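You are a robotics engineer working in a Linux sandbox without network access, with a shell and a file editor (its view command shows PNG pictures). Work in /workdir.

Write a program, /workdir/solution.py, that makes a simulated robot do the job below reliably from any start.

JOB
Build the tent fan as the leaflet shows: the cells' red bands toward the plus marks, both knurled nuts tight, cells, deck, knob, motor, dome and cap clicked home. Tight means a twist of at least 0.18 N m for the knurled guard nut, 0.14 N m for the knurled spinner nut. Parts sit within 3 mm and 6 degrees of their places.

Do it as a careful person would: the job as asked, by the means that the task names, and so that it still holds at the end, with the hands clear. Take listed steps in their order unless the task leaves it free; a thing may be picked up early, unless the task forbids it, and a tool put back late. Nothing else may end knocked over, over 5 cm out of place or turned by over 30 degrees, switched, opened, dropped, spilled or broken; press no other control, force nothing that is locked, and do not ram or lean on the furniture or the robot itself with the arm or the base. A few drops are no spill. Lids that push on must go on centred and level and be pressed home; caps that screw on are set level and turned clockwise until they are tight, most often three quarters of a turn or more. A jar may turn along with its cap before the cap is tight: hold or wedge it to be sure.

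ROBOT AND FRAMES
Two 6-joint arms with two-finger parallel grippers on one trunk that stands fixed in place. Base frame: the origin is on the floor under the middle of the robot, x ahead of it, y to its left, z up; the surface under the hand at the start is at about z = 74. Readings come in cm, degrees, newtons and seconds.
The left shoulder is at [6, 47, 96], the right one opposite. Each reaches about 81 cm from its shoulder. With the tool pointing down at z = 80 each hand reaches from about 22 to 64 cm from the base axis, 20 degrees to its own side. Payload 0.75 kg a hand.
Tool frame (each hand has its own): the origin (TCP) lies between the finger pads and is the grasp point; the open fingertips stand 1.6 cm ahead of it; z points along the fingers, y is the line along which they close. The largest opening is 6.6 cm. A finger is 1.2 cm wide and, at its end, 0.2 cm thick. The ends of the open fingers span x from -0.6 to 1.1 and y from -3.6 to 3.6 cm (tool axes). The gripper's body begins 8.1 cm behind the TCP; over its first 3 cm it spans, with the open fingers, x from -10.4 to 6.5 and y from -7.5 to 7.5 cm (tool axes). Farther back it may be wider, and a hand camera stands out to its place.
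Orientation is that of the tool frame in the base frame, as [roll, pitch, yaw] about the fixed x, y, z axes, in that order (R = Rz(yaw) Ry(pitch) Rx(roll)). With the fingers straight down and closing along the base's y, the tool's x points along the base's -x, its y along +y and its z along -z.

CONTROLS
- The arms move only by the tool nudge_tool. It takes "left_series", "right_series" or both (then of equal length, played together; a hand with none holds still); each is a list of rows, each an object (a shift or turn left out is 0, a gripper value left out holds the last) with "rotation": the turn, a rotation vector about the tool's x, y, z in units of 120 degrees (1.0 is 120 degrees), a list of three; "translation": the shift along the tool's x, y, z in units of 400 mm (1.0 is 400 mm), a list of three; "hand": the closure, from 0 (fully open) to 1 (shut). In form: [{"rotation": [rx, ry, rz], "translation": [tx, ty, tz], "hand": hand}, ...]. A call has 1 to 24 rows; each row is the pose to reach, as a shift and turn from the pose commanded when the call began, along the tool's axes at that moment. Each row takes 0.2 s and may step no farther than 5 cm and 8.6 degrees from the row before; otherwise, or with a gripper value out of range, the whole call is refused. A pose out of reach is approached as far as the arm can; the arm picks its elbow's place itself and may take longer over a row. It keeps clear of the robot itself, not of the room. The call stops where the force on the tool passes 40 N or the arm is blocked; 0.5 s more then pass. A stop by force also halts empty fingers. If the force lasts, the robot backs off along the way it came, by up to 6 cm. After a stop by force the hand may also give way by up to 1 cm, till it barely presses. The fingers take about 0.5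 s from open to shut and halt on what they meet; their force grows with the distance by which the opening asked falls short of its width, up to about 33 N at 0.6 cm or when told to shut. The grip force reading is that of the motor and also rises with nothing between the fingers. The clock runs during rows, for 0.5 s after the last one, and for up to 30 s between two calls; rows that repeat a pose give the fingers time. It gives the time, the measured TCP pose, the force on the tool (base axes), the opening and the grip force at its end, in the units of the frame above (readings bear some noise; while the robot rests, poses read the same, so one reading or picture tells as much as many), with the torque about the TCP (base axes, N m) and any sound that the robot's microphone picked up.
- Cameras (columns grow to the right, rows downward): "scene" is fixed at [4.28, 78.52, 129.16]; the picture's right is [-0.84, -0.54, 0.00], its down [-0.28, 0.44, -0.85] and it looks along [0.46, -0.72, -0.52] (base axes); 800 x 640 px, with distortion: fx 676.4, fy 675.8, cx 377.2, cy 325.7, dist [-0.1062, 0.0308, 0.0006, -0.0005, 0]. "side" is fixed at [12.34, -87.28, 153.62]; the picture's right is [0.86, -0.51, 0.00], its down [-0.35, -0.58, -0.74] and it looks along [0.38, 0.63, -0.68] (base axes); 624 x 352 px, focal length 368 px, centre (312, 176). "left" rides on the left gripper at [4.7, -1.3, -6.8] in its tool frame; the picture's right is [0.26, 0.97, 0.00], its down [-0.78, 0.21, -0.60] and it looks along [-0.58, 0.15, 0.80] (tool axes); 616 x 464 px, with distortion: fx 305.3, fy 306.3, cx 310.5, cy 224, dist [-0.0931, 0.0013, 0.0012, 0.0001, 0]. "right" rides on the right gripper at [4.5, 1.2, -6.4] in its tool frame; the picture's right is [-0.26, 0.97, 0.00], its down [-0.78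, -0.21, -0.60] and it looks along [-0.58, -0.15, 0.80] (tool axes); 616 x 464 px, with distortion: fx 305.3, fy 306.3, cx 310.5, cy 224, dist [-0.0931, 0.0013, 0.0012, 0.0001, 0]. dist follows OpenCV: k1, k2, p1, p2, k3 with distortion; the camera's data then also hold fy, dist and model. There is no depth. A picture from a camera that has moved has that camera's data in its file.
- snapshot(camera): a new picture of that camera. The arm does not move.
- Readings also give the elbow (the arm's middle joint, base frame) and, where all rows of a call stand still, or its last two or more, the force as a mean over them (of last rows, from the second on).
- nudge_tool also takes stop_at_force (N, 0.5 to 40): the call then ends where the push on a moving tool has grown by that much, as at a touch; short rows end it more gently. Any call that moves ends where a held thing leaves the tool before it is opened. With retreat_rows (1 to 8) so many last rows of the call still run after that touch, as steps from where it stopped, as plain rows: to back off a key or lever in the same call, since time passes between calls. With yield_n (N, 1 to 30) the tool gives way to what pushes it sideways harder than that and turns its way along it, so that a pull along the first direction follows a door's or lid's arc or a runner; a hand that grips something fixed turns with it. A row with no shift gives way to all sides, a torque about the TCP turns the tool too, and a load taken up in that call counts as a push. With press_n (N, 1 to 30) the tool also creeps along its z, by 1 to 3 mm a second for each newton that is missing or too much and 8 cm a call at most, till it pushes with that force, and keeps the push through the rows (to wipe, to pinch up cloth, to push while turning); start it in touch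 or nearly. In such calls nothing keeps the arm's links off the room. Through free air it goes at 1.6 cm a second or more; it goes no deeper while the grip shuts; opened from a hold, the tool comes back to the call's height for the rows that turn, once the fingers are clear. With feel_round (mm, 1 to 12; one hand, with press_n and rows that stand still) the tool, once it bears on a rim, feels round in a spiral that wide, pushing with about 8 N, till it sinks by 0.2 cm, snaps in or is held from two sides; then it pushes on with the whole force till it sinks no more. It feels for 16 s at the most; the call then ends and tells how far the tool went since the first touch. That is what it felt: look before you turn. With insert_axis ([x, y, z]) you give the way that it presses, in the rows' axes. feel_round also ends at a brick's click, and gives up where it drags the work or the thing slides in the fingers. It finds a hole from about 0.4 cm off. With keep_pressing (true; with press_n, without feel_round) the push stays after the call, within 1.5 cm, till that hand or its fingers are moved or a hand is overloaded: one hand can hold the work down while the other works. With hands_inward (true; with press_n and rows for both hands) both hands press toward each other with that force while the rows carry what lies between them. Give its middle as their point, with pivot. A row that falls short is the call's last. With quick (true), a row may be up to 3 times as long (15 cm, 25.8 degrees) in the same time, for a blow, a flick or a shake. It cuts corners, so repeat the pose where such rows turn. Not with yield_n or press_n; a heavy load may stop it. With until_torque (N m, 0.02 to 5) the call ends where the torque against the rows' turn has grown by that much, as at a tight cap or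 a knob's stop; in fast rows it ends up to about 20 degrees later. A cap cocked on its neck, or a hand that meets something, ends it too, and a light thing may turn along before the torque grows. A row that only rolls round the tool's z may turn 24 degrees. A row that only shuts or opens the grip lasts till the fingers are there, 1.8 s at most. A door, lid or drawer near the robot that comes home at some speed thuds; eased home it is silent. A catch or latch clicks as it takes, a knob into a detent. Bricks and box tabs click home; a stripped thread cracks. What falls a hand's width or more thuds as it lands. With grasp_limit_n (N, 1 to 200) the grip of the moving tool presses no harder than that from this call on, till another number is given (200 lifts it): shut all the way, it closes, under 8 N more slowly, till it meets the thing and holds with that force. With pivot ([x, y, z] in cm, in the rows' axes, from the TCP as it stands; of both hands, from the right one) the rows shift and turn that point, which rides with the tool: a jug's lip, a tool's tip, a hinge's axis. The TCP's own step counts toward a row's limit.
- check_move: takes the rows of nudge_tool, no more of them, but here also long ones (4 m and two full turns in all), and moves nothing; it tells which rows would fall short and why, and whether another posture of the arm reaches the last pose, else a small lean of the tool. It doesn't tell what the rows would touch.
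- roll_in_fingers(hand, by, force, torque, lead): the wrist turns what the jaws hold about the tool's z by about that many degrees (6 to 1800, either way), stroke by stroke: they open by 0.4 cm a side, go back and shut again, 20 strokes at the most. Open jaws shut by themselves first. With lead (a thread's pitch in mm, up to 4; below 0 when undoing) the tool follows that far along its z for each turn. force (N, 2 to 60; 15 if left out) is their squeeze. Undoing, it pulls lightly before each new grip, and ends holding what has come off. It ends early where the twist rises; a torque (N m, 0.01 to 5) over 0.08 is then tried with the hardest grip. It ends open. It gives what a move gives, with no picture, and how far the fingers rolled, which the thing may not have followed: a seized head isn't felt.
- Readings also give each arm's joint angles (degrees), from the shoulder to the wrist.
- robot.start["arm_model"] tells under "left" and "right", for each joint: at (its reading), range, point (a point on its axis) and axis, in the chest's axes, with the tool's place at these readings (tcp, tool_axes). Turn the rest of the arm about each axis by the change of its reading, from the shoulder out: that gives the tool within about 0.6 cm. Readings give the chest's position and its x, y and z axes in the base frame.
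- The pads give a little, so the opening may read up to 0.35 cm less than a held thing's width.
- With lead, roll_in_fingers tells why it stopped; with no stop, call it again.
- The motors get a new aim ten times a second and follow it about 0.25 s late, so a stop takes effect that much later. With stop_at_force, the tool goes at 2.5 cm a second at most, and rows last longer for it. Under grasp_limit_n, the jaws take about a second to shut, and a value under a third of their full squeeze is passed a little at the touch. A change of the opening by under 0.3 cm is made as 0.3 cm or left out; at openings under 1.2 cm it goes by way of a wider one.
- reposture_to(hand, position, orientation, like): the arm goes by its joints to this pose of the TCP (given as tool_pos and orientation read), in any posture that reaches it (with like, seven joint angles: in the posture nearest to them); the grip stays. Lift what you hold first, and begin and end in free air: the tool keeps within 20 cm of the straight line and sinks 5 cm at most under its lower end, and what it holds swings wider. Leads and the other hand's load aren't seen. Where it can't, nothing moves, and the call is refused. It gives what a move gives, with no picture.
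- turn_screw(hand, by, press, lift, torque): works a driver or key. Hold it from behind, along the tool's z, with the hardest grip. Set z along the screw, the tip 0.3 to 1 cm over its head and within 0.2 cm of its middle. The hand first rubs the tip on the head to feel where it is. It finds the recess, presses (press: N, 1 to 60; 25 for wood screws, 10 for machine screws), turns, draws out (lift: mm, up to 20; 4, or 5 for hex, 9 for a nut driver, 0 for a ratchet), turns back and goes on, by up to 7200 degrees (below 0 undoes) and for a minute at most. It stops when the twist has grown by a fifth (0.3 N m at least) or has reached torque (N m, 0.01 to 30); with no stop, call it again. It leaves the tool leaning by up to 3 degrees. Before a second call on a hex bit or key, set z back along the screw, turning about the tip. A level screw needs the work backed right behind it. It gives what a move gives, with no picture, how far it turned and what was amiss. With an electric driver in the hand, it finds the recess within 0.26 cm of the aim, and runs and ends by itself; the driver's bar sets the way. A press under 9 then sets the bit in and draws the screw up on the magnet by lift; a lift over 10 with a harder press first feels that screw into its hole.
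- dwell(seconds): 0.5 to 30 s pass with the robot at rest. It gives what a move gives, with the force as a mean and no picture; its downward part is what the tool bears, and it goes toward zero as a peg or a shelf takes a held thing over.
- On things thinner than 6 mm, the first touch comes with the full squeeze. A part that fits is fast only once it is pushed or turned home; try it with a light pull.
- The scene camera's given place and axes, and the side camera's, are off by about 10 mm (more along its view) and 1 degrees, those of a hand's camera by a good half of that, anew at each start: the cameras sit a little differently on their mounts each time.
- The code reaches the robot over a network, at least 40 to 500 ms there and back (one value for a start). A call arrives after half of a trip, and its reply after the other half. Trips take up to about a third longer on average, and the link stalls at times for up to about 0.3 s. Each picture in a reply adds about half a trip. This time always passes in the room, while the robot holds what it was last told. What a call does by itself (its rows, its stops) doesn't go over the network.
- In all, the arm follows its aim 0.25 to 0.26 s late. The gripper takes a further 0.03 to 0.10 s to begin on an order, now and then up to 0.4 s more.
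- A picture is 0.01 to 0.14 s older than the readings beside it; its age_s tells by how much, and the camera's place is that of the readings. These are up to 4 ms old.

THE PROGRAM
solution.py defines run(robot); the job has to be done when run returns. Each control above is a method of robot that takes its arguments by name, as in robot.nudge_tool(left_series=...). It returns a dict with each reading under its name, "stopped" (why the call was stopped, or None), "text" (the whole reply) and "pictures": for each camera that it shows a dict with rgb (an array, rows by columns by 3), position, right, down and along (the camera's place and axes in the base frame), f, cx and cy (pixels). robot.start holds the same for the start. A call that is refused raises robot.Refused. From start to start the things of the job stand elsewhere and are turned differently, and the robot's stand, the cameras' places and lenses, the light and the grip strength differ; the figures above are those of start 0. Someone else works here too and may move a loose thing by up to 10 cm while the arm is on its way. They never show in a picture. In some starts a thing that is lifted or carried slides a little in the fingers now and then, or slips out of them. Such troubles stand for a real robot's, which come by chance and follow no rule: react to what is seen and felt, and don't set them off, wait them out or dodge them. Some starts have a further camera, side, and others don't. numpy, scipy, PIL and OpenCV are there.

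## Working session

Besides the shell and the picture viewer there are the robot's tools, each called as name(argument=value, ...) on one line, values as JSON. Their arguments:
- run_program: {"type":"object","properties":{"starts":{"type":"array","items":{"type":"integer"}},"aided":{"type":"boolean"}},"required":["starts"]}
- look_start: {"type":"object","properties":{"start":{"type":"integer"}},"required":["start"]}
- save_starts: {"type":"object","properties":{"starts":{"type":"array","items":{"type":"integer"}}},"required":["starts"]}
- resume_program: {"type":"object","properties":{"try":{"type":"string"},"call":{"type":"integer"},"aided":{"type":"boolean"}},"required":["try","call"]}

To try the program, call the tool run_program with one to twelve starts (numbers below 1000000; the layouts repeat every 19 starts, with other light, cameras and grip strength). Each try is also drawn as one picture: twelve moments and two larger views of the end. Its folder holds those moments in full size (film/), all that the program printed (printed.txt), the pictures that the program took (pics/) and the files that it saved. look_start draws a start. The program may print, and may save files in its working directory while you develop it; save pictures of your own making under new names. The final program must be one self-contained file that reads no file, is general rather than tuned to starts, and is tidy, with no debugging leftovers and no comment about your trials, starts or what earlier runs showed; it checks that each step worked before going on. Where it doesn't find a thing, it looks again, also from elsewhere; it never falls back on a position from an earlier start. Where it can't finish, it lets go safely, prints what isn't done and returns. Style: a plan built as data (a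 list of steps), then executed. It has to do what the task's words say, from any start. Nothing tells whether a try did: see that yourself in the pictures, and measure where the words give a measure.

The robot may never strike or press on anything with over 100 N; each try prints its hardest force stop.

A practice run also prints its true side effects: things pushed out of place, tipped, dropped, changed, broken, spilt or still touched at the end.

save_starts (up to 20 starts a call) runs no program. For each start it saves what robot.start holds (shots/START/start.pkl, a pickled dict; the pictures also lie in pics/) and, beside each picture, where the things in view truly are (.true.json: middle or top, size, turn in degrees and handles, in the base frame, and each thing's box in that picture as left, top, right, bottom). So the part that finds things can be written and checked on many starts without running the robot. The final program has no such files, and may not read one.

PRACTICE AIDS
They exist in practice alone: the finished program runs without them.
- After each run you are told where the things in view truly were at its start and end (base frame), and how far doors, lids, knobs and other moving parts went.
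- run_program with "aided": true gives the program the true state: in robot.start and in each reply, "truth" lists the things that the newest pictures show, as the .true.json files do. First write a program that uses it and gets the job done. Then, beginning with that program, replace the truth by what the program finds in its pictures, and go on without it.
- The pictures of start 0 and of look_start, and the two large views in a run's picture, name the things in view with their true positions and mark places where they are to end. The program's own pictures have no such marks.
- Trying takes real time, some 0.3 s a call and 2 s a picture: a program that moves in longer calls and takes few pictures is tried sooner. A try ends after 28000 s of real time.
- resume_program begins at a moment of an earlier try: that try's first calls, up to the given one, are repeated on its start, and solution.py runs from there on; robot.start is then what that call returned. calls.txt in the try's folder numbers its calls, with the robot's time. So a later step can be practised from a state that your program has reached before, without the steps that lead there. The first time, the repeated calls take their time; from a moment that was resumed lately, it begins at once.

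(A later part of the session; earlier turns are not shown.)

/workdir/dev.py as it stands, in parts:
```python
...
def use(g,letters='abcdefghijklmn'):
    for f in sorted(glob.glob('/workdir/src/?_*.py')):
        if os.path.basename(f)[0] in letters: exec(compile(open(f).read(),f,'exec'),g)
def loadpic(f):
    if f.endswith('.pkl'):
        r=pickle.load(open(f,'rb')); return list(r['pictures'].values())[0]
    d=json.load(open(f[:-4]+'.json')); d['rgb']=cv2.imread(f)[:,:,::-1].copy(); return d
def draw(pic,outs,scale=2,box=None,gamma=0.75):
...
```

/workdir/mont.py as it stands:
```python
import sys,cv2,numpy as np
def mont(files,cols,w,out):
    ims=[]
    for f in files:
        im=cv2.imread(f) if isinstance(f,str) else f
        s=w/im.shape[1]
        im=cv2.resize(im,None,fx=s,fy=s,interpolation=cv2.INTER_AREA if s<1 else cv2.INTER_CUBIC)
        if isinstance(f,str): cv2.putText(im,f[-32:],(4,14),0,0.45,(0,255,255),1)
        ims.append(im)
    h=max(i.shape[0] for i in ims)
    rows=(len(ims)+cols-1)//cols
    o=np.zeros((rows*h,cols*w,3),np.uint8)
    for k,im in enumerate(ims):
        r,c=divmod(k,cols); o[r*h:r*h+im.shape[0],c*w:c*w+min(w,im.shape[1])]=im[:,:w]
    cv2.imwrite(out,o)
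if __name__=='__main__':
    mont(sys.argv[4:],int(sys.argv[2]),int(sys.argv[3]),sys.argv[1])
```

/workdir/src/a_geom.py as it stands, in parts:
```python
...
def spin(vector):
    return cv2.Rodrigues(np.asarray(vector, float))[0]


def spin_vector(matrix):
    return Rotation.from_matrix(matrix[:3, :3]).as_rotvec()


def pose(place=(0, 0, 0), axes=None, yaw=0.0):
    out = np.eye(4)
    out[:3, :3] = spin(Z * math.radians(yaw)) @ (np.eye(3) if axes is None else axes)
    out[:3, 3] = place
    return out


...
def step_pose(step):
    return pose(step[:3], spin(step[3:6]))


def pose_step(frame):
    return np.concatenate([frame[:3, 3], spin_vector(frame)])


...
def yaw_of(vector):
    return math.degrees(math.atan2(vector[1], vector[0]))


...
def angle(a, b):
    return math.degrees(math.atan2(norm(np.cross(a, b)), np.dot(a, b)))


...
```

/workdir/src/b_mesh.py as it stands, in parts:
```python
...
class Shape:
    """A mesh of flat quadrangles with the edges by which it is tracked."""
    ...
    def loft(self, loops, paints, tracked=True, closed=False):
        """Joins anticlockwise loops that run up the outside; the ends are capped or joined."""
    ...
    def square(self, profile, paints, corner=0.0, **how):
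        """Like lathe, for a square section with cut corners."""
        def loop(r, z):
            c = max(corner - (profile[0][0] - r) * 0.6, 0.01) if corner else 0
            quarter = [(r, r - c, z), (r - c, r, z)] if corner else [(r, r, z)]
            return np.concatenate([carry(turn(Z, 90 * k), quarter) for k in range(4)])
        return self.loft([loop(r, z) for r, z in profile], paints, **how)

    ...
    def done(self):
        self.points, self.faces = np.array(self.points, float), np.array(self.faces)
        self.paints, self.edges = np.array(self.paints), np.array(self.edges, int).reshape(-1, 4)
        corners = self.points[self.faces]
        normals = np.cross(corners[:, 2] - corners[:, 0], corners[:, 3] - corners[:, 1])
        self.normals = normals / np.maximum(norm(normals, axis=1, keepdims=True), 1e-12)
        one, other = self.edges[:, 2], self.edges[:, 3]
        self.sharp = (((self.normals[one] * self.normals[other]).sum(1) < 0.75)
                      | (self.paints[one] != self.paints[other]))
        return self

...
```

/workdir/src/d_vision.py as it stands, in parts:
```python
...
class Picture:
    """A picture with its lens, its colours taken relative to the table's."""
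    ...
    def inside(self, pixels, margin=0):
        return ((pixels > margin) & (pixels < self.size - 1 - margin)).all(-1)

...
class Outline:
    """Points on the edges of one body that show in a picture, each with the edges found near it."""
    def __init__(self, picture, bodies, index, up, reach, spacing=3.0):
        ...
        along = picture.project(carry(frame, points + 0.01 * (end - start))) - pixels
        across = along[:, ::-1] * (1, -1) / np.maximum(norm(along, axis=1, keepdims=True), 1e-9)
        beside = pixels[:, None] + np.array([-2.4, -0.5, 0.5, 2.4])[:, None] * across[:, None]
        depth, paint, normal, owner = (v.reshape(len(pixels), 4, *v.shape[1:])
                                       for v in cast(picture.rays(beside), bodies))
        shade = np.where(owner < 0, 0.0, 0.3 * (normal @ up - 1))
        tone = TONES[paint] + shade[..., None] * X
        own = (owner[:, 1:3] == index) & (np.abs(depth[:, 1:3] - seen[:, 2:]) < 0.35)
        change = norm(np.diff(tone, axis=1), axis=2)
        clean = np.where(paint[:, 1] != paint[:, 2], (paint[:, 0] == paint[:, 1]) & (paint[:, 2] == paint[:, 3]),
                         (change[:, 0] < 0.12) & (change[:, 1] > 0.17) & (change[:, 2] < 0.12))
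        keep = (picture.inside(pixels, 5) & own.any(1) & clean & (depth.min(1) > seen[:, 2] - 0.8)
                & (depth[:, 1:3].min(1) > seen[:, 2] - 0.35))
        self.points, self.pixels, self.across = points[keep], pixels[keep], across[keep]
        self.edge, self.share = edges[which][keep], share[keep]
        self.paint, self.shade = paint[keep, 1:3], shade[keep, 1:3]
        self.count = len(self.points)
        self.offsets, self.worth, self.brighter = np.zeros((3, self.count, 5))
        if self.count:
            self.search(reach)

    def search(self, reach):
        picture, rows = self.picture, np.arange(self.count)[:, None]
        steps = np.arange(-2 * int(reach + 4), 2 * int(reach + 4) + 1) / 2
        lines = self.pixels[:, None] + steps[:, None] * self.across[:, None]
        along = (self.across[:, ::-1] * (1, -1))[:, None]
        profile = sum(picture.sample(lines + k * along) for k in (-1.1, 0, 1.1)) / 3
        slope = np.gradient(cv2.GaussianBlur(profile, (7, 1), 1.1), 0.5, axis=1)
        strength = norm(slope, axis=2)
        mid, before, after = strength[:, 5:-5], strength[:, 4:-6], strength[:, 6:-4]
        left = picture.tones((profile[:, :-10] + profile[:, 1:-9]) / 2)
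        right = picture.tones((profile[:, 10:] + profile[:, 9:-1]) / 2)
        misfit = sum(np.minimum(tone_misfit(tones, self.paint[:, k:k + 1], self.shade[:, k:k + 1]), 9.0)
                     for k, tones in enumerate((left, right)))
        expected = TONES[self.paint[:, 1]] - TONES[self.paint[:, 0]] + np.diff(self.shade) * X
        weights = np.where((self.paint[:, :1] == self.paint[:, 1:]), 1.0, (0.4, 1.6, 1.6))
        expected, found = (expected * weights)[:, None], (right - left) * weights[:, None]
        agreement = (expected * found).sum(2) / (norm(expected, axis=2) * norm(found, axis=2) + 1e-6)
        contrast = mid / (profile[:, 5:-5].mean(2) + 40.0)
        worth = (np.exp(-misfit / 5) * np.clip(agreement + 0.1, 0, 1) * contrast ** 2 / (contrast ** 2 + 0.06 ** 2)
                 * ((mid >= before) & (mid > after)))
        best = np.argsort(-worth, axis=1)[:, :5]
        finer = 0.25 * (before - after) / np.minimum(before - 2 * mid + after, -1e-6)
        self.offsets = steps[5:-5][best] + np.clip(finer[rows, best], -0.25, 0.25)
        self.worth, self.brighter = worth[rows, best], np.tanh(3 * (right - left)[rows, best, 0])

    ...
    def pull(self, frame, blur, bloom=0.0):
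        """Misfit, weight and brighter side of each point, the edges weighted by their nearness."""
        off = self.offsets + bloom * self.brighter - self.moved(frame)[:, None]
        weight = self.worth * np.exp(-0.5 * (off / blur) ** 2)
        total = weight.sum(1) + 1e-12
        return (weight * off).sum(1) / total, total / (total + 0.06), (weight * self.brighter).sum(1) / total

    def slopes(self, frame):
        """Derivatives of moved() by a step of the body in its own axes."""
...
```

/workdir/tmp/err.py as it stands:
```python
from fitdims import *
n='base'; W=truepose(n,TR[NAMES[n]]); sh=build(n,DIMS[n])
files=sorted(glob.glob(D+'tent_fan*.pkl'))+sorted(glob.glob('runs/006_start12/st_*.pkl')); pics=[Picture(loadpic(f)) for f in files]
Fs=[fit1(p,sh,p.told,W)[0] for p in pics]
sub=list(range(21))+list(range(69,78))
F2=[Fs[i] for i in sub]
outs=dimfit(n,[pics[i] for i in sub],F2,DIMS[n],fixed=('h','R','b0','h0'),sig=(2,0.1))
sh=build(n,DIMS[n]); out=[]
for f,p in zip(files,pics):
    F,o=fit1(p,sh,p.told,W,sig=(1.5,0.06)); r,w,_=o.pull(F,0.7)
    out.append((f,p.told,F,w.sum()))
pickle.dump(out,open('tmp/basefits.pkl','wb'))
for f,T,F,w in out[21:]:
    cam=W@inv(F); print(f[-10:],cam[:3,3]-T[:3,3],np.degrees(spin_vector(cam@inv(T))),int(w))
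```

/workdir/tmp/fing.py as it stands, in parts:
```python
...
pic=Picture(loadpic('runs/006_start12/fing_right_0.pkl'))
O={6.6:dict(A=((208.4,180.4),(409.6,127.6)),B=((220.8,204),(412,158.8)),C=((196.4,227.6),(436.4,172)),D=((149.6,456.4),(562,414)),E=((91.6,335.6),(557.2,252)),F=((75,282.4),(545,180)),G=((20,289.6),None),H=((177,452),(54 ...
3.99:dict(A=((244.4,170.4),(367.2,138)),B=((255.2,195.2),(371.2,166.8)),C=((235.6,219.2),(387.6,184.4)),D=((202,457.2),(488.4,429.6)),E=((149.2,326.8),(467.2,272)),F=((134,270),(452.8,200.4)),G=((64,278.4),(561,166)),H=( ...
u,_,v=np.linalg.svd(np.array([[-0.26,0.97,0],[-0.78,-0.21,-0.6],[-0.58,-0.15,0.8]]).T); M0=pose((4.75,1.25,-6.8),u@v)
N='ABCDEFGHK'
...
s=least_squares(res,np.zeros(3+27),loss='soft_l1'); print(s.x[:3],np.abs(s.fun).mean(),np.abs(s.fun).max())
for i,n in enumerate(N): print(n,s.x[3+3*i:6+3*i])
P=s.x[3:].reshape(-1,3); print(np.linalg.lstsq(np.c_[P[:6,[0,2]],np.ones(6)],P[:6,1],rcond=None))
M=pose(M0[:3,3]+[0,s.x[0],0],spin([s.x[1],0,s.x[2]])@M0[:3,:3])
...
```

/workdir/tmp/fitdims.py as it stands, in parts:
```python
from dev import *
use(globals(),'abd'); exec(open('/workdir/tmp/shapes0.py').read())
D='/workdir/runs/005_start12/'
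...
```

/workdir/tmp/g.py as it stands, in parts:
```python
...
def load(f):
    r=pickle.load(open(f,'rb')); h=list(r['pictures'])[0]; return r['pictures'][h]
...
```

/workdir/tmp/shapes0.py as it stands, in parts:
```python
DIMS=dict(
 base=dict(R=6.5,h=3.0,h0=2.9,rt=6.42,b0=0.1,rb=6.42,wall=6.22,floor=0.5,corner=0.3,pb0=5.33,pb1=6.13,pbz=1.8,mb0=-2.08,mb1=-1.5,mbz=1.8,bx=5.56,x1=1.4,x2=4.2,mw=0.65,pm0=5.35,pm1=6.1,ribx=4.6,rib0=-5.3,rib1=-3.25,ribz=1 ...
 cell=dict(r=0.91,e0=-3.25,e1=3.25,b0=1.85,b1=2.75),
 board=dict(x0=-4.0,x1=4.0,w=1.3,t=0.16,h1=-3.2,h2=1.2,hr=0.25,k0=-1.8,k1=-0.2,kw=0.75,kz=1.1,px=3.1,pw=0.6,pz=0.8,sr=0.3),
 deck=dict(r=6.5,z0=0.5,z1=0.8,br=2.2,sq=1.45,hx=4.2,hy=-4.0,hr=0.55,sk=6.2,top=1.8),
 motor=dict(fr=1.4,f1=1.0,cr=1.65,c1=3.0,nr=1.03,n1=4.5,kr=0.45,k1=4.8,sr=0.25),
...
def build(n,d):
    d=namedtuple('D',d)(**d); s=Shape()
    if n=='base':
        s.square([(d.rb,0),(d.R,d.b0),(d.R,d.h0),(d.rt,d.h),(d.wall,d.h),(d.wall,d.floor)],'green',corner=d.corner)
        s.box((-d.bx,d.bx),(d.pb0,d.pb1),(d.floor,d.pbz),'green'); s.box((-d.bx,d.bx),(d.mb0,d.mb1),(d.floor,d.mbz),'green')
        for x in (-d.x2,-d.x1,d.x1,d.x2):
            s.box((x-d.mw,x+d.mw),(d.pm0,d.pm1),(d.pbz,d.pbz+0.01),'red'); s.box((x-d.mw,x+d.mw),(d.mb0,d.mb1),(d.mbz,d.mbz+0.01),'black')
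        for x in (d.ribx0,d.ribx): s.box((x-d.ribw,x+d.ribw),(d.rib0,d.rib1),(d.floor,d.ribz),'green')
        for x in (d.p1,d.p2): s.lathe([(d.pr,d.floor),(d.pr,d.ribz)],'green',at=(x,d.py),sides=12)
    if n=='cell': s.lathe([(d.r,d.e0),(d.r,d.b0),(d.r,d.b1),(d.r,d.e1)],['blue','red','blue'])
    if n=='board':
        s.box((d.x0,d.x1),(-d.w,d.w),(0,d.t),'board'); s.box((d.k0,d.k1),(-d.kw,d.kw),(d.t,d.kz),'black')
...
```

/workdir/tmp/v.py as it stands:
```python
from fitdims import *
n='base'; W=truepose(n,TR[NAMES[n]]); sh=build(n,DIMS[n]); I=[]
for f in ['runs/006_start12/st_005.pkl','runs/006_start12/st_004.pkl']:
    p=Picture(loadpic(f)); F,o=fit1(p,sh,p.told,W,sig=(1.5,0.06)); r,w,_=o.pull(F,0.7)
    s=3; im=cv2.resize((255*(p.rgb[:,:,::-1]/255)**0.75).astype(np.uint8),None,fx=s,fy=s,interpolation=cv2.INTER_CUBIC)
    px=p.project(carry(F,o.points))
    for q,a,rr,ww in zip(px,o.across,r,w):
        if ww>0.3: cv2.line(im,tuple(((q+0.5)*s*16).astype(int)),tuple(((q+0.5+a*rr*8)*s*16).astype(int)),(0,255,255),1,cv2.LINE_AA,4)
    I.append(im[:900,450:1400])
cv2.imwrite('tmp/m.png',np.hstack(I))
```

View /workdir/tmp/m.png

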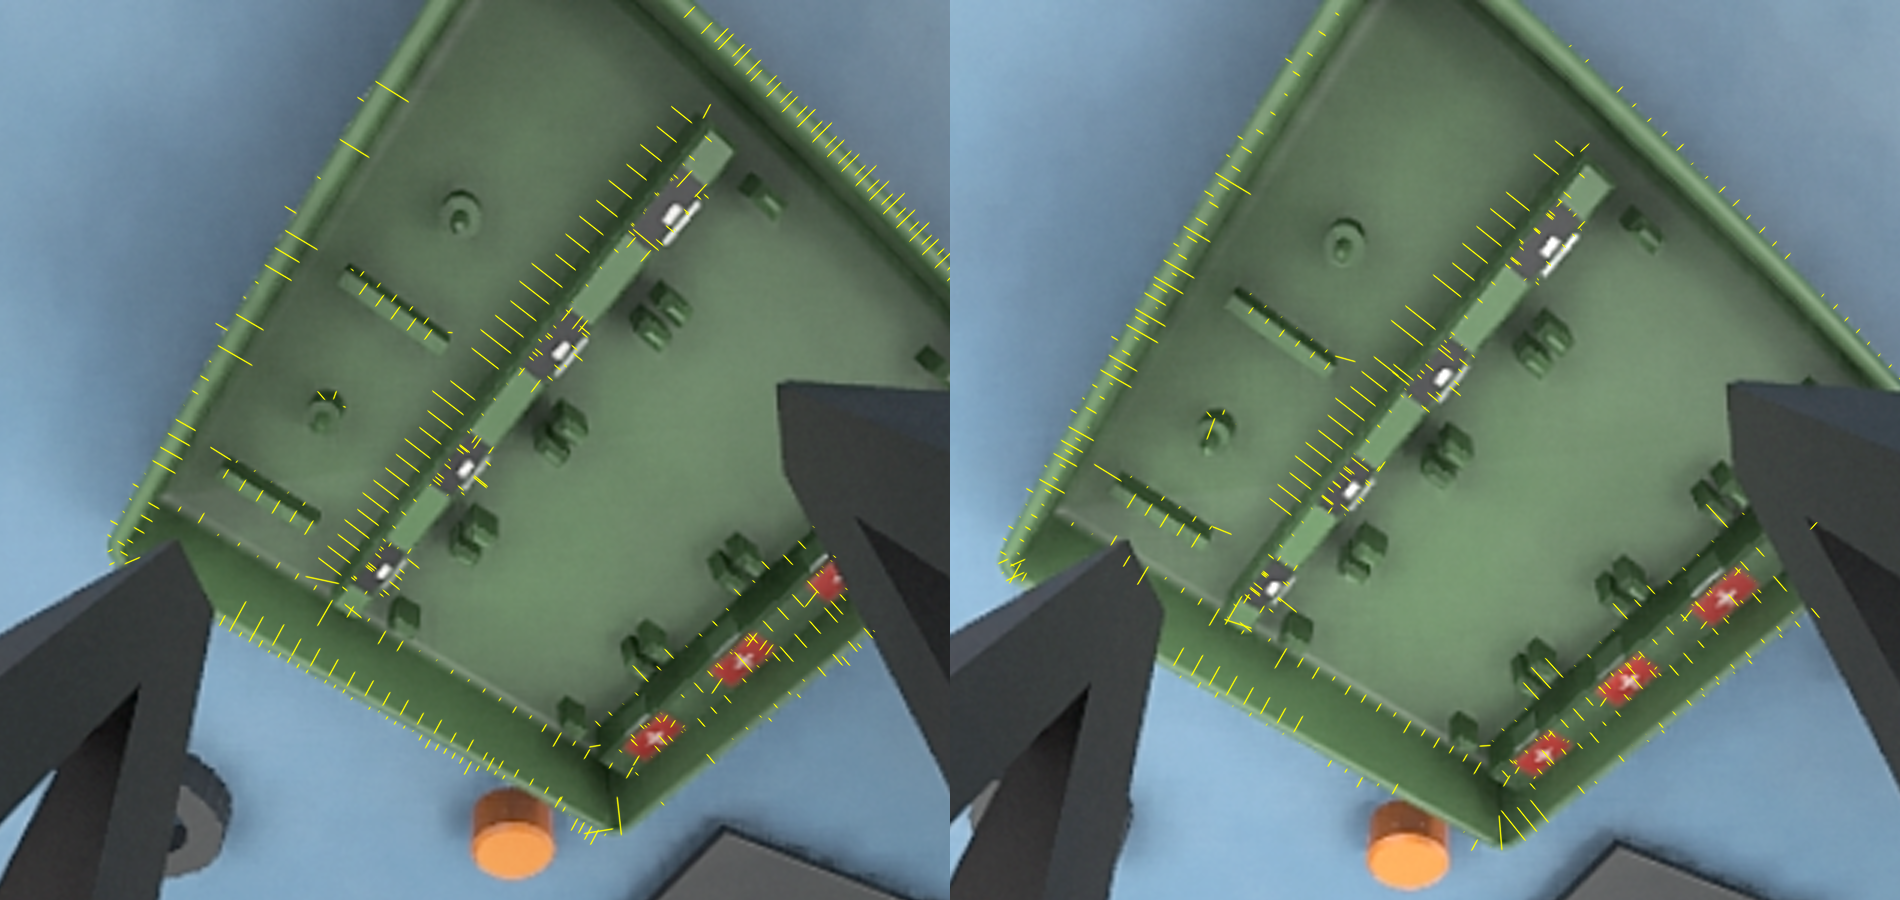

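```bash
cd /workdir; python3 - <<'E'
s=open('src/d_vision.py').read()
old=s[s.index("        change = norm(np.diff(tone"):s.index("        keep = (picture.inside(pixels, 5)")]
new='''        change = norm(np.diff(tone, axis=1), axis=2)
        foot = (shown[one] != shown[other])[edges[which]] & (np.abs(depth[:, 1] - depth[:, 2]) < 0.3)
        clean = np.where(paint[:, 1] != paint[:, 2], (paint[:, 0] == paint[:, 1]) & (paint[:, 2] == paint[:, 3]),
                         (change[:, 0] < 0.08) & (change[:, 1] > 0.17) & (change[:, 2] < 0.08) & ~foot)
'''
s=s.replace(old,new)
old=s[s.index("        finer = 0.25 *"):s.index("        self.worth, self.brighter = worth[rows")]
new='''        # Each edge is placed along the colour direction that shading and shadows disturb least.
        sides = [profile[rows, best + k] for k in (0, 10)]
        spread = 36.0 * np.eye(3) + sum(0.03 * side[..., None] * side[..., None, :] for side in sides)
        direction = np.linalg.solve(spread, (sides[1] - sides[0])[..., None])
        near = (slope[rows[..., None], best[..., None] + np.arange(1, 10)] @ direction)[..., 0]
        peak = np.argmax(near[..., 1:-1], axis=2)[..., None]
        before, mid, after = (np.take_along_axis(near, peak + k, 2)[..., 0] for k in range(3))
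        finer = np.clip(0.25 * (before - after) / np.minimum(before - 2 * mid + after, -1e-9), -0.25, 0.25)
        self.offsets = steps[best + 2 + peak[..., 0]] + finer
'''
s=s.replace(old,new); open('src/d_vision.py','w').write(s)
s=open('src/b_mesh.py').read()
s=s.replace('''        self.sharp = (((self.normals[one] * self.normals[other]).sum(1) < 0.75)
                      | (self.paints[one] != self.paints[other]))''','''        convex = ((corners[other].mean(1) - corners[one].mean(1)) * self.normals[one]).sum(1) < 0
        self.sharp = (convex & ((self.normals[one] * self.normals[other]).sum(1) < 0.6)
                      | (self.paints[one] != self.paints[other]))''')
open('src/b_mesh.py','w').write(s)
s=open('tmp/shapes0.py').read()
s=s.replace("s.square([(d.rb,0),(d.R,d.b0),(d.R,d.h0),(d.rt,d.h),(d.wall,d.h),(d.wall,d.floor)],'green',corner=d.corner)",
"s.square([(d.R,d.b0)]+[(d.R-d.rr+d.rr*math.cos(a),d.h-d.rr+d.rr*math.sin(a)) for a in np.radians([0,45,90,135,180])]+[(d.R-2*d.rr,d.floor)],'green',corner=d.corner)")
s=s.replace("h0=2.9,rt=6.42,b0=0.1,rb=6.42,wall=6.22,","b0=0.0,rr=0.125,")
open('tmp/shapes0.py','w').write(s)
E
sed -i "s/fixed=('h','R','b0','h0')/fixed=('h','R','floor','corner')/" tmp/err.py; ./py tmp/err.py | head -20; ./py tmp/v.py
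```

```text
base b0=0.455(0.014) rr=0.159(0.003) pb0=5.337(0.003) pb1=6.077(0.004) pbz=1.798(0.005) mb0=-2.066(0.002) mb1=-1.579(0.002) mbz=1.805(0.005) bx=5.540(0.006) x1=1.401(0.002) x2=4.202(0.002) mw=0.644(0.002) pm0=5.323(0.003) pm1=6.072(0.004) ribx=4.594(0.008) rib0=-5.387(0.016) rib1=-3.211(0.011) ribz=1.165(0.014) ribw=0.145(0.008) ribx0=-0.007(0.007) p1=-2.004(0.011) p2=2.402(0.012) py=-4.296(0.009) pr=0.335(0.008) bloom -0.16
  inl [0.84 0.81 0.76 0.76 0.81 0.83 0.81 0.82 0.84 0.75 0.78 0.74 0.81 0.77 0.81 0.82 0.79 0.83 0.78 0.76 0.81 0.86 0.83 0.83 0.83 0.8  0.74 0.75 0.73 0.83] rms [0.35 0.38 0.35 0.43 0.38 0.38 0.32 0.33 0.34 0.34 0.36 0.35 0.32 0.31 0.31 0.3  0.33 0.35 0.31 0.27 0.37 0.36 0.33 0.34 0.34 0.33 0.32 0.35 0.28 0.29]
st_000.pkl [-0.15  0.4   0.51] [-0.19 -1.48  0.55] 394
st_001.pkl [-0.19  0.42  0.49] [-0.19 -1.55  0.56] 390
st_002.pkl [-0.17  0.38  0.51] [-0.17 -1.45  0.54] 394
st_003.pkl [-0.19  0.39  0.51] [-0.22 -1.54  0.56] 386
st_004.pkl [-0.12  0.37  0.51] [-0.21 -1.38  0.55] 477
st_005.pkl [-0.13  0.36  0.49] [-0.13 -1.42  0.54] 453
st_006.pkl [-0.12  0.38  0.53] [-0.21 -1.34  0.55] 468
st_007.pkl [-0.15  0.44  0.54] [-0.27 -1.45  0.54] 381
st_008.pkl [-0.2   0.45  0.48] [-0.3  -1.62  0.59] 375
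st_009.pkl [-0.15  0.43  0.51] [-0.16 -1.5   0.63] 368
st_010.pkl [-0.16  0.42  0.49] [-0.24 -1.47  0.59] 368
st_011.pkl [-0.14  0.42  0.49] [-0.29 -1.52  0.59] 380
st_012.pkl [-0.19  0.43  0.49] [-0.33 -1.57  0.55] 378
st_013.pkl [-0.19  0.39  0.5 ] [-0.23 -1.57  0.53] 378
st_014.pkl [-0.18  0.43  0.51] [-0.27 -1.53  0.53] 376
st_015.pkl [-0.17  0.42  0.51] [-0.22 -1.52  0.53] 381
st_016.pkl [-0.14  0.46  0.51] [-0.32 -1.43  0.56] 388
st_017.pkl [-0.12  0.41  0.5 ] [-0.24 -1.39  0.61] 372
```

```bash
cd /workdir; cat > src/e_arm.py <<'E'

# ---------------------------------------------------------------- arm kinematics

SIDE = {"left": -1, "right": 1}
UPPER_ARM, FOREARM, HAND, ELBOW_BEND = 30.59, 30.0, 19.97, 11.25
JOINT_RANGE = np.array([[-175, 175], [-104, 70], [17, 178], [-175, 175], [-105, 126], [-175, 175]], float)
DOWN = np.diag([-1.0, 1.0, -1.0])


def shoulder(side):
    return np.array([6.0, -47.0 * SIDE[side], 96.0])


def about_z(degrees):
    c, s = math.cos(math.radians(degrees)), math.sin(math.radians(degrees))
    return np.array([[c, -s, 0], [s, c, 0], [0, 0, 1]])


def about_y(degrees):
    c, s = math.cos(math.radians(degrees)), math.sin(math.radians(degrees))
    return np.array([[c, 0, s], [0, 1, 0], [-s, 0, c]])


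def chain(side, q):
    """The tool's pose, and a point on each joint's axis with that axis."""
    sign, top = SIDE[side], shoulder(side)
    waist = about_z(sign * q[0])
    elbow = top + waist @ about_y(q[1] + ELBOW_BEND)[:, 2] * UPPER_ARM
    forearm = waist @ about_y(q[1] + q[2]) @ about_z(sign * q[3])
    wrist = elbow + forearm[:, 2] * FOREARM
    tool = np.eye(4)
    tool[:3, :3] = forearm @ about_y(q[4]) @ about_z(sign * q[5])
    tool[:3, 3] = wrist + tool[:3, 2] * HAND
    axes = [sign * Z, waist[:, 1], waist[:, 1], sign * forearm[:, 2], forearm[:, 1], sign * tool[:3, 2]]
    return tool, np.array([top, top, elbow, wrist, wrist, wrist]), np.array(axes)


def forward(side, q):
    return chain(side, q)[0]


def inverse(side, tool):
    """Joint angles for a tool pose, elbow up and wrist bent down; out of reach, the arm is stretched."""
    sign, wrist = SIDE[side], tool[:3, 3] - tool[:3, 2] * HAND - shoulder(side)
    bend = math.acos(np.clip((wrist @ wrist - UPPER_ARM ** 2 - FOREARM ** 2) / (2 * UPPER_ARM * FOREARM), -1, 1))
    lean = angle(wrist, Z) - yaw_of((UPPER_ARM + FOREARM * math.cos(bend), FOREARM * math.sin(bend)))
    q2, q3 = lean - ELBOW_BEND, math.degrees(bend) + ELBOW_BEND
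    rest = (about_z(yaw_of(wrist)) @ about_y(q2 + q3)).T @ tool[:3, :3]
    return np.array([sign * yaw_of(wrist), q2, q3, sign * yaw_of(rest[:, 2]), angle(rest[:, 2], Z),
                     sign * yaw_of((-rest[2, 0], rest[2, 1]))])


def jacobian(side, q):
    """Step of the tool, in its own axes, for a degree of each joint."""
    tool, points, axes = chain(side, q)
    return math.radians(1) * np.hstack([np.cross(axes, tool[:3, 3] - points) @ tool[:3, :3], axes @ tool[:3, :3]]).T

E
cat > tmp/err2.py <<'E'
from dev import *
use(globals(),'abde')
from scipy.optimize import least_squares
D=pickle.load(open('tmp/basefits.pkl','rb'))
def M0(h):
    s=SIDE[h]; u,_,v=np.linalg.svd(np.array([[-0.2565*s,0.9665,0],[-0.776,-0.206*s,-0.596],[-0.576,-0.153*s,0.803]]).T); return pose((4.75,1.25*s,-6.8),u@v)
L=pickle.load(open('runs/006_start12/log.pkl','rb'))
for l in L[-9:]:
    p=Picture(loadpic('runs/006_start12/'+l[4]+'.pkl')); M=inv(forward('right',l[3]))@p.told; print(M[:3,3],M[:3,:3].T.ravel().round(4).tolist())
W0=pose((41.9,-2.1,74),yaw=-8); C=pose((0,1,2))
def grav(h,q):
    tool,pts,ax=chain(h,q); ms=[(0.8,pts[1]+0.7*(pts[2]-pts[1])),(0.9,(pts[2]+pts[3])/2),(0.9,pts[3]+9*tool[:3,2])]
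    first=[0,0,1,2,2,2]
    return np.array([sum(np.cross(c-pts[j],-Z*m*0.0981)@ax[j] for m,c in ms[first[j]:]) for j in range(6)])
for h in('right',):
  S=[d for d in D if ('left' in d[0])==(h=='left')]
  S=S[:15]+S[15:63:8]+S[63:]
  Q=[inverse(h,T@inv(M0(h))) for f,T,F,w in S]; G=[grav(h,q) for q in Q]
  for mode in (0,1,2,3):
    def res(x,pr=False):
        W=W0@pose((x[0],x[1],0),yaw=x[2]); M=M0(h)@step_pose(x[3:9]*[1,1,1,.0175,.0175,.0175]); r=[]
        for (f,T,F,w),q,g in zip(S,Q,G):
            Fp=inv(forward(h,q+x[9:15]*(mode>0)+x[15:21]*g*(mode>1))@M)@W
            d=pose_step(inv(Fp@C)@F@C); r+=list(d[:3]/0.03)+list(np.degrees(d[3:])/0.15)
            if pr: print(f[-12:],q.round(0),d[:3],np.degrees(d[3:]))
        return np.r_[r,x[:3]/[0.03,0.03,0.3],x[3:9]/[1,1,1,2,2,2],x[9:15]/3,x[15:21]/2]
    s=least_squares(res,np.zeros(21),loss='soft_l1'); r=s.fun[:-21].reshape(-1,6); x=s.x
    print(mode,'rms',np.sqrt((r**2).mean(0))*[.03,.03,.03,.15,.15,.15],'\n W',x[:3],'M',(M0(h)@step_pose(x[3:9]*[1,1,1,.0175,.0175,.0175]))[:3,3],x[6:9],'dq',x[9:15],'c',x[15:21])
    print('   sd',np.sqrt(np.diag(inv(s.jac.T@s.jac))))
    if mode==2: res(x,True); break
E
./py tmp/err2.py
```

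```text
[ 4.72  1.22 -6.79] [-0.2493, 0.9684, 0.0007, -0.7768, -0.1995, -0.5974, -0.5784, -0.1495, 0.802]
[ 4.75  1.3  -6.82] [-0.2593, 0.9658, 0.0, -0.776, -0.2083, -0.5953, -0.5749, -0.1544, 0.8035]
[ 4.73  1.28 -6.78] [-0.2568, 0.9665, 0.0004, -0.7754, -0.2058, -0.597, -0.5769, -0.1536, 0.8022]
[ 4.73  1.26 -6.78] [-0.2546, 0.967, -0.0002, -0.776, -0.2044, -0.5967, -0.5771, -0.1517, 0.8025]
[ 4.73  1.3  -6.8 ] [-0.2549, 0.967, 0.0003, -0.7763, -0.2045, -0.5962, -0.5765, -0.1522, 0.8028]
[ 4.75  1.28 -6.8 ] [-0.2542, 0.9671, 0.0002, -0.7755, -0.2037, -0.5976, -0.578, -0.1521, 0.8018]
[ 4.74  1.29 -6.78] [-0.2536, 0.9673, -0.0001, -0.7757, -0.2035, -0.5974, -0.5779, -0.1514, 0.802]
[ 4.74  1.28 -6.79] [-0.2538, 0.9673, 0.0003, -0.7758, -0.2034, -0.5973, -0.5777, -0.1518, 0.802]
[ 4.75  1.27 -6.82] [-0.2558, 0.9667, -0.0012, -0.7759, -0.206, -0.5962, -0.5766, -0.1516, 0.8028]
0 rms [0.04 0.09 0.15 0.38 1.04 0.15] 
 W [ 0.01 -0.3   0.17] M [ 4.67  1.2  -7.4 ] [-0.41  0.21 -0.7 ] dq [0. 0. 0. 0. 0. 0.] c [0. 0. 0. 0. 0. 0.]
   sd [0.01 0.01 0.17 0.02 0.02 0.01 0.06 0.1  0.16 3.   3.   3.   3.   3.   3.   2.   2.   2.   2.   2.   2.  ]
1 rms [0.01 0.02 0.03 0.17 0.14 0.05] 
 W [0.02 0.1  0.05] M [ 4.6   1.27 -7.41] [-0.11 -0.22 -0.04] dq [ 0.68  0.11 -0.14 -1.06 -0.67  0.27] c [0. 0. 0. 0. 0. 0.]
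   sd [0.04 0.04 0.12 0.14 0.02 0.02 0.04 0.99 1.33 0.05 0.07 0.12 0.03 0.07 1.66 2.   2.   2.   2.   2.   2.  ]
2 rms [0.01 0.02 0.03 0.18 0.14 0.05] 
 W [0.02 0.07 0.06] M [ 4.6   1.27 -7.4 ] [-0.11 -0.22 -0.05] dq [ 0.66  0.11 -0.8  -1.04 -0.7   0.25] c [ 0.   -0.01  0.2   0.03 -0.02  0.  ]
   sd [0.04 0.05 0.12 0.14 0.03 0.05 0.04 0.99 1.33 0.05 0.27 0.63 0.04 0.08 1.66 2.   0.02 0.17 0.18 0.34 2.  ]
_right_0.pkl [43. 47. 55. 24. 74. 83.] [-0.02  0.02  0.02] [-0.3  -0.19 -0.04]
_right_1.pkl [43. 46. 59. 26. 72. 70.] [ 0.   -0.02 -0.01] [-0.24 -0.06 -0.05]
right_10.pkl [ 64.  62.  32. -24.  84. 152.] [ 0.   -0.04 -0.1 ] [-0.31 -0.04  0.05]
right_11.pkl [ 61.  48.  61. -13.  72.  54.] [-0.01 -0.02 -0.04] [-0.28 -0.02 -0.05]
right_12.pkl [ 53.  34.  85.  -3.  50. -16.] [0.01 0.01 0.  ] [ 0.05 -0.06  0.03]
right_13.pkl [ 42.  42.  69.  12.  64. -91.] [ 0.  0. -0.] [ 0.08 -0.16 -0.11]
right_14.pkl [ 37.  61.  36.  29.  83. 167.] [0.   0.02 0.07] [ 0.02 -0.01 -0.04]
_right_2.pkl [40. 46. 62. 31. 71. 64.] [0.01 0.02 0.07] [-0.28 -0.12 -0.06]
_right_3.pkl [39. 45. 63. 35. 69. 72.] [0.01 0.01 0.03] [-0.44 -0.04 -0.04]
_right_4.pkl [40. 46. 60. 33. 70. 85.] [ 0.   -0.    0.02] [-0.38 -0.11 -0.03]
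_right_5.pkl [ 50.  51.  52.   7.  71. 105.] [0.02 0.01 0.  ] [-0.06 -0.07 -0.01]
_right_6.pkl [49. 51. 53. 10. 75. 52.] [ 0.02 -0.01 -0.01] [-0.12  0.15  0.02]
_right_7.pkl [49. 61. 35.  5. 92. -7.] [-0.02  0.04  0.01] [-0.01 -0.06  0.05]
_right_8.pkl [ 52.  60.  36.  -6.  89. -71.] [0.01 0.03 0.01] [ 0.04 -0.11  0.08]
_right_9.pkl [  53.   60.   36.   -9.   85. -121.] [-0.02  0.02 -0.01] [-0.18 -0.2   0.07]
2/st_000.pkl [54. 45. 62.  0. 73.  7.] [-0.02  0.   -0.02] [0.04 0.07 0.02]
2/st_008.pkl [52. 46. 61.  0. 73.  7.] [ 0.02 -0.02 -0.  ] [ 0.11  0.22 -0.  ]
2/st_016.pkl [52. 45. 63.  0. 73.  7.] [ 0.01 -0.02 -0.01] [0.15 0.03 0.03]
2/st_024.pkl [52. 46. 61.  2. 73.  7.] [ 0.02 -0.   -0.01] [0.04 0.02 0.02]
2/st_032.pkl [52. 46. 61.  0. 75.  7.] [ 0.01  0.01 -0.02] [0.11 0.03 0.01]
2/st_040.pkl [52. 46. 62.  0. 72.  9.] [-0.   -0.03 -0.02] [0.   0.14 0.02]
2/st_048.pkl [  52.   46.   61.    0.   73. -160.] [-0.03  0.    0.01] [-0.27 -0.09  0.11]
2/st_049.pkl [  52.   46.   62.    0.   73. -120.] [ 0.01 -0.02  0.02] [-0.14 -0.11 -0.04]
2/st_050.pkl [ 52.  46.  62.   0.  73. -80.] [-0.02 -0.02 -0.01] [-0.09 -0.27 -0.02]
2/st_051.pkl [ 52.  46.  62.   0.  73. -40.] [ 0.   -0.   -0.02] [-0.05 -0.26 -0.07]
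2/st_052.pkl [53. 46. 62.  0. 73. -1.] [-0.03  0.01 -0.02] [ 0.01 -0.06 -0.  ]
2/st_053.pkl [52. 46. 62.  0. 73. 39.] [0.   0.   0.01] [-0.02  0.19 -0.  ]
2/st_054.pkl [52. 46. 61.  0. 73. 79.] [0.02 0.02 0.01] [-0.04  0.3  -0.  ]
2/st_055.pkl [ 52.  46.  61.   0.  73. 119.] [-0.01  0.    0.  ] [-0.03  0.11  0.1 ]
2/st_056.pkl [ 52.  46.  62.   0.  73. 159.] [0.   0.   0.03] [-0.08 -0.15  0.01]
```

```bash
cd /workdir; python3 - <<'E'
s=open('tmp/fing.py').read()
s=s.replace("M0=pose((4.75,1.25,-6.8),u@v)","u,_,v=np.linalg.svd(np.array([[-0.2545,0.967,0],[-0.7758,-0.204,-0.597],[-0.5775,-0.152,0.8023]]).T); M0=pose((4.6,1.27,-7.4),u@v@spin(np.radians([-0.11,-0.22,-0.04])))")
s=s.replace("H=((177,452),(549,421))","H=((177,452),None)").replace("H=((226.4,448),(482,439))","H=((226.4,448),None)")
s=s.replace("for i,n in enumerate(N): print(n,s.x[3+3*i:6+3*i])","for i,n in enumerate(N): print(n,s.x[3+3*i:6+3*i])\nprint(s.fun.round(1))")
open('tmp/fing.py','w').write(s)
E
./py tmp/fing.py
```

```text
[0.15 0.01 0.02] 2.7586197044118532 61.78021246587059
A [0.89 0.01 1.49]
B [-0.02 -0.04  1.35]
C [ 0.24  0.21 -0.26]
D [-1.78  0.79 -5.62]
E [ 1.    0.7  -4.36]
F [ 1.91  0.68 -3.82]
G [ 2.06  2.19 -3.82]
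H [-2.37  0.56 -5.33]
K [ 1.34  0.45 -6.59]
[  0.2  -0.1   0.4  -0.1   0.    0.3   0.3  -1.6   0.1   1.    0.1   0.1   0.4  -1.1  -0.2   1.2   0.6  -0.8  -0.3   0.8   1.1  -0.2  -0.1   0.1   0.4  -1.7   0.   -1.8
  -0.3  16.3  61.8 -45.9  -0.1   0.   -0.3   0.2   0.4   0.3  -0.2   0.3   0.1  -0.1  -0.2  -1.   -1.   -1.4   0.2   0.7  -2.8   0.5  -0.   -0.4  -3.9   0.5  -0.1  -0.1
  -1.1  -0.2   0.    1.1   0.    1.5   1.7  20.9  -0.8  -0.4]
(array([ 0.03, -0.12,  0.15]), array([0.]), np.int32(3), array([8.44, 3.09, 1.8 ]))
-1 (110, 460) [ 2.83 -2.83 -4.94]
-1 (90, 530) [ 2.67 -2.87 -5.27]
-1 (80, 600) [ 2.47 -2.9  -5.57]
-1 (90, 680) [ 2.17 -2.92 -5.84]
-1 (135, 735) [ 1.78 -2.92 -5.94]
-1 (562, 900) [-2.7  -2.73 -5.46]
1 (1200, 222) [ 2.46  2.76 -4.46]
1 (1250, 215) [ 2.69  2.81 -4.8 ]
1 (1300, 240) [ 2.75  2.85 -5.1 ]
1 (1350, 310) [ 2.65  2.88 -5.4 ]
1 (1390, 410) [ 2.42  2.91 -5.67]
1 (1402, 500) [ 2.13  2.92 -5.83]
1 (1395, 580) [ 1.79  2.92 -5.93]
1 (1235, 882) [-2.06  2.81 -5.92]
```

```bash
cd /workdir; cat >> tmp/shapes0.py <<'E'
DIMS['finger']=dict(ax=0.89,az=1.5,bx=0.0,bz=1.36,y0=0.0,t=0.2,fx=1.91,fy=0.68,gx=2.0,gy=2.19,hx=-1.82,hy=0.56,kx=-1.8,ky=2.19,ox=0.0,oz=0.0)
def finger(s,d,sign,w):
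    tip=[(d.ax,d.y0,d.az),(d.ax+d.ox,d.y0+d.t,d.az+d.oz),(d.bx,d.y0+d.t,d.bz),(d.bx,d.y0,d.bz)]
    knee=[(d.fx,d.fy,-3.7),(d.gx,d.gy,-3.7),(d.kx,d.ky,-3.7),(d.hx,d.hy,-3.7)]
    def loop(x1,x0,y0,y1,z): return [(x1,y0,z),(x1,y1,z),(x0,y1,z),(x0,y0-0.13,z)]
    rest=[loop(1.8,-3.2,1.0,3.2,-8),loop(1.85,-2.6,0.92,2.9,-5.95),loop(2.5,-2.5,0.9,2.8,-5.55),loop(2.8,-2.35,0.85,2.6,-5.0),loop(2.55,-2.15,0.78,2.4,-4.45),loop(2.0,-1.9,0.68,2.2,-3.7)]
    for loops,tr in (([knee,tip],True),(rest,False)):
        L=[(np.array(l)+(0,w/2,0))*(1,sign,1) for l in loops]
        s.loft([l[::sign] for l in L],'finger',tracked=tr)
    return s
_b=build
def build(n,d):
    if n.startswith('finger'):
        w=float(n[6:]); d=namedtuple('D',d)(**d); return finger(finger(Shape(),d,1,w),d,-1,w).done()
    return _b(n,d)
def M0(h):
    s=1 if h=='right' else -1; u,_,v=np.linalg.svd(np.array([[-0.2545*s,0.967,0],[-0.7758,-0.204*s,-0.597],[-0.5775,-0.152*s,0.8023]]).T); return pose((4.74,1.27*s,-6.8),u@v)
E
cat > tmp/fing2.py <<'E'
from fitdims import *
W=[6.6, 5.31, 3.99, 2.61, 1.29]
dims=DIMS['finger']; keys=[k for k in dims]
MR=pose((4.6,1.27,-7.4),M0('right')[:3,:3]@spin(np.radians([-0.11,-0.22,-0.04])))
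G=[('right',[(Picture(loadpic(f'runs/006_start12/fing_right_{k}.pkl')),w) for k,w in enumerate(W)],inv(MR),(0.03,0.002)),
   ('left',[(Picture(loadpic(f'runs/006_start12/fing_left_{k}.pkl')),w) for k,w in enumerate(W)],inv(M0('left')),(0.6,0.02))]
Fs=[g[2].copy() for g in G]; d0=dict(dims); nd=len(keys); bloom=0
for reach,b,free in [(50,25,0),(40,15,0),(30,8,0),(20,5,0),(12,3,1),(8,2,1),(6,1.5,1),(4,1,1),(4,0.7,1),(4,0.7,1)]:
  for rep in range(3):
    N=nd+1+6*len(G); H=np.zeros((N,N)); g=np.zeros(N); outs=[]; ds=0.2 if free else 0.001
    for i,k in enumerate(keys): H[i,i]=1/ds**2; g[i]=-(dims[k]-d0[k])/ds**2
    H[nd,nd]=1/0.05**2; g[nd]=-bloom/0.05**2
    for v,(h,ps,F0,sig) in enumerate(G):
        F=Fs[v]; P=np.diag([1/sig[0]**2]*3+[1/sig[1]**2]*3); s=slice(nd+1+6*v,nd+7+6*v); H[s,s]+=P; g[s]-=P@pose_step(inv(F0)@F)
        for pic,w in ps:
            n=f'finger{w}'; sh=build(n,dims); dv=[(build(n,{**dims,k:dims[k]+1e-4}).points-sh.points)/1e-4 for k in keys]
            o=Outline(pic,[(sh,F)],0,pic.told[2,:3],reach); outs.append((pic,o,v))
            r,ww,br=o.pull(F,b,bloom); J=o.slopes(F); ww=ww/(b*b*8)*(o.paint[:,0]!=o.paint[:,1])
            a,bb=sh.edges[o.edge,0],sh.edges[o.edge,1]
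            JJ=np.hstack([np.stack([((x[a]+o.share*(x[bb]-x[a]))*J[:,:3]).sum(1) for x in dv]+[-br],1),J])
            idx=list(range(nd+1))+list(range(nd+1+6*v,nd+7+6*v))
            H[np.ix_(idx,idx)]+=JJ.T@(JJ*ww[:,None]); g[idx]+=JJ.T@(ww*r)
    x=np.linalg.solve(H,g)
    for i,k in enumerate(keys): dims[k]+=x[i]
    bloom+=x[nd]
    for v in range(len(G)): Fs[v]=Fs[v]@step_pose(x[nd+1+6*v:nd+7+6*v])
sd=np.sqrt(np.diag(inv(H)))
print(' '.join(f'{k}={dims[k]:.3f}({sd[i]:.3f})' for i,k in enumerate(keys)),bloom)
for (h,_,_,_),F in zip(G,Fs): print(h,inv(F)[:3,3],np.degrees(spin_vector(inv(M0(h))@inv(F))))
R=[o.pull(Fs[v],0.7,bloom) for p,o,v in outs]
print('  inl',np.array([w.mean() for r,w,_ in R]),'rms',np.array([np.sqrt((r*r*w).sum()/w.sum()) for r,w,_ in R]))
mont([draw(p,[(o,Fs[v])],gamma=0.5) for p,o,v in [outs[i] for i in (0,3,5,8)]],2,900,'tmp/m.png')
E
./py tmp/fing2.py
```

```text
ax=0.872(0.040) az=1.536(0.047) bx=-0.137(0.035) bz=1.527(0.043) y0=-0.004(0.007) t=0.188(0.038) fx=1.911(0.200) fy=0.673(0.196) gx=1.902(0.032) gy=2.489(0.030) hx=-2.008(0.035) hy=0.518(0.007) kx=-1.802(0.200) ky=2.190(0.200) ox=-0.040(0.034) oz=0.051(0.096) 0.00938369872643713
right [ 4.6   1.28 -7.41] [-0.07 -0.41  0.42]
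left [ 5.75 -0.87 -6.6 ] [-0.8   0.14 -0.11]
  inl [0.86 0.86 0.9  0.89 0.88 0.83 0.82 0.86 0.85 0.84] rms [0.22 0.24 0.21 0.23 0.25 0.22 0.23 0.25 0.26 0.32]
```

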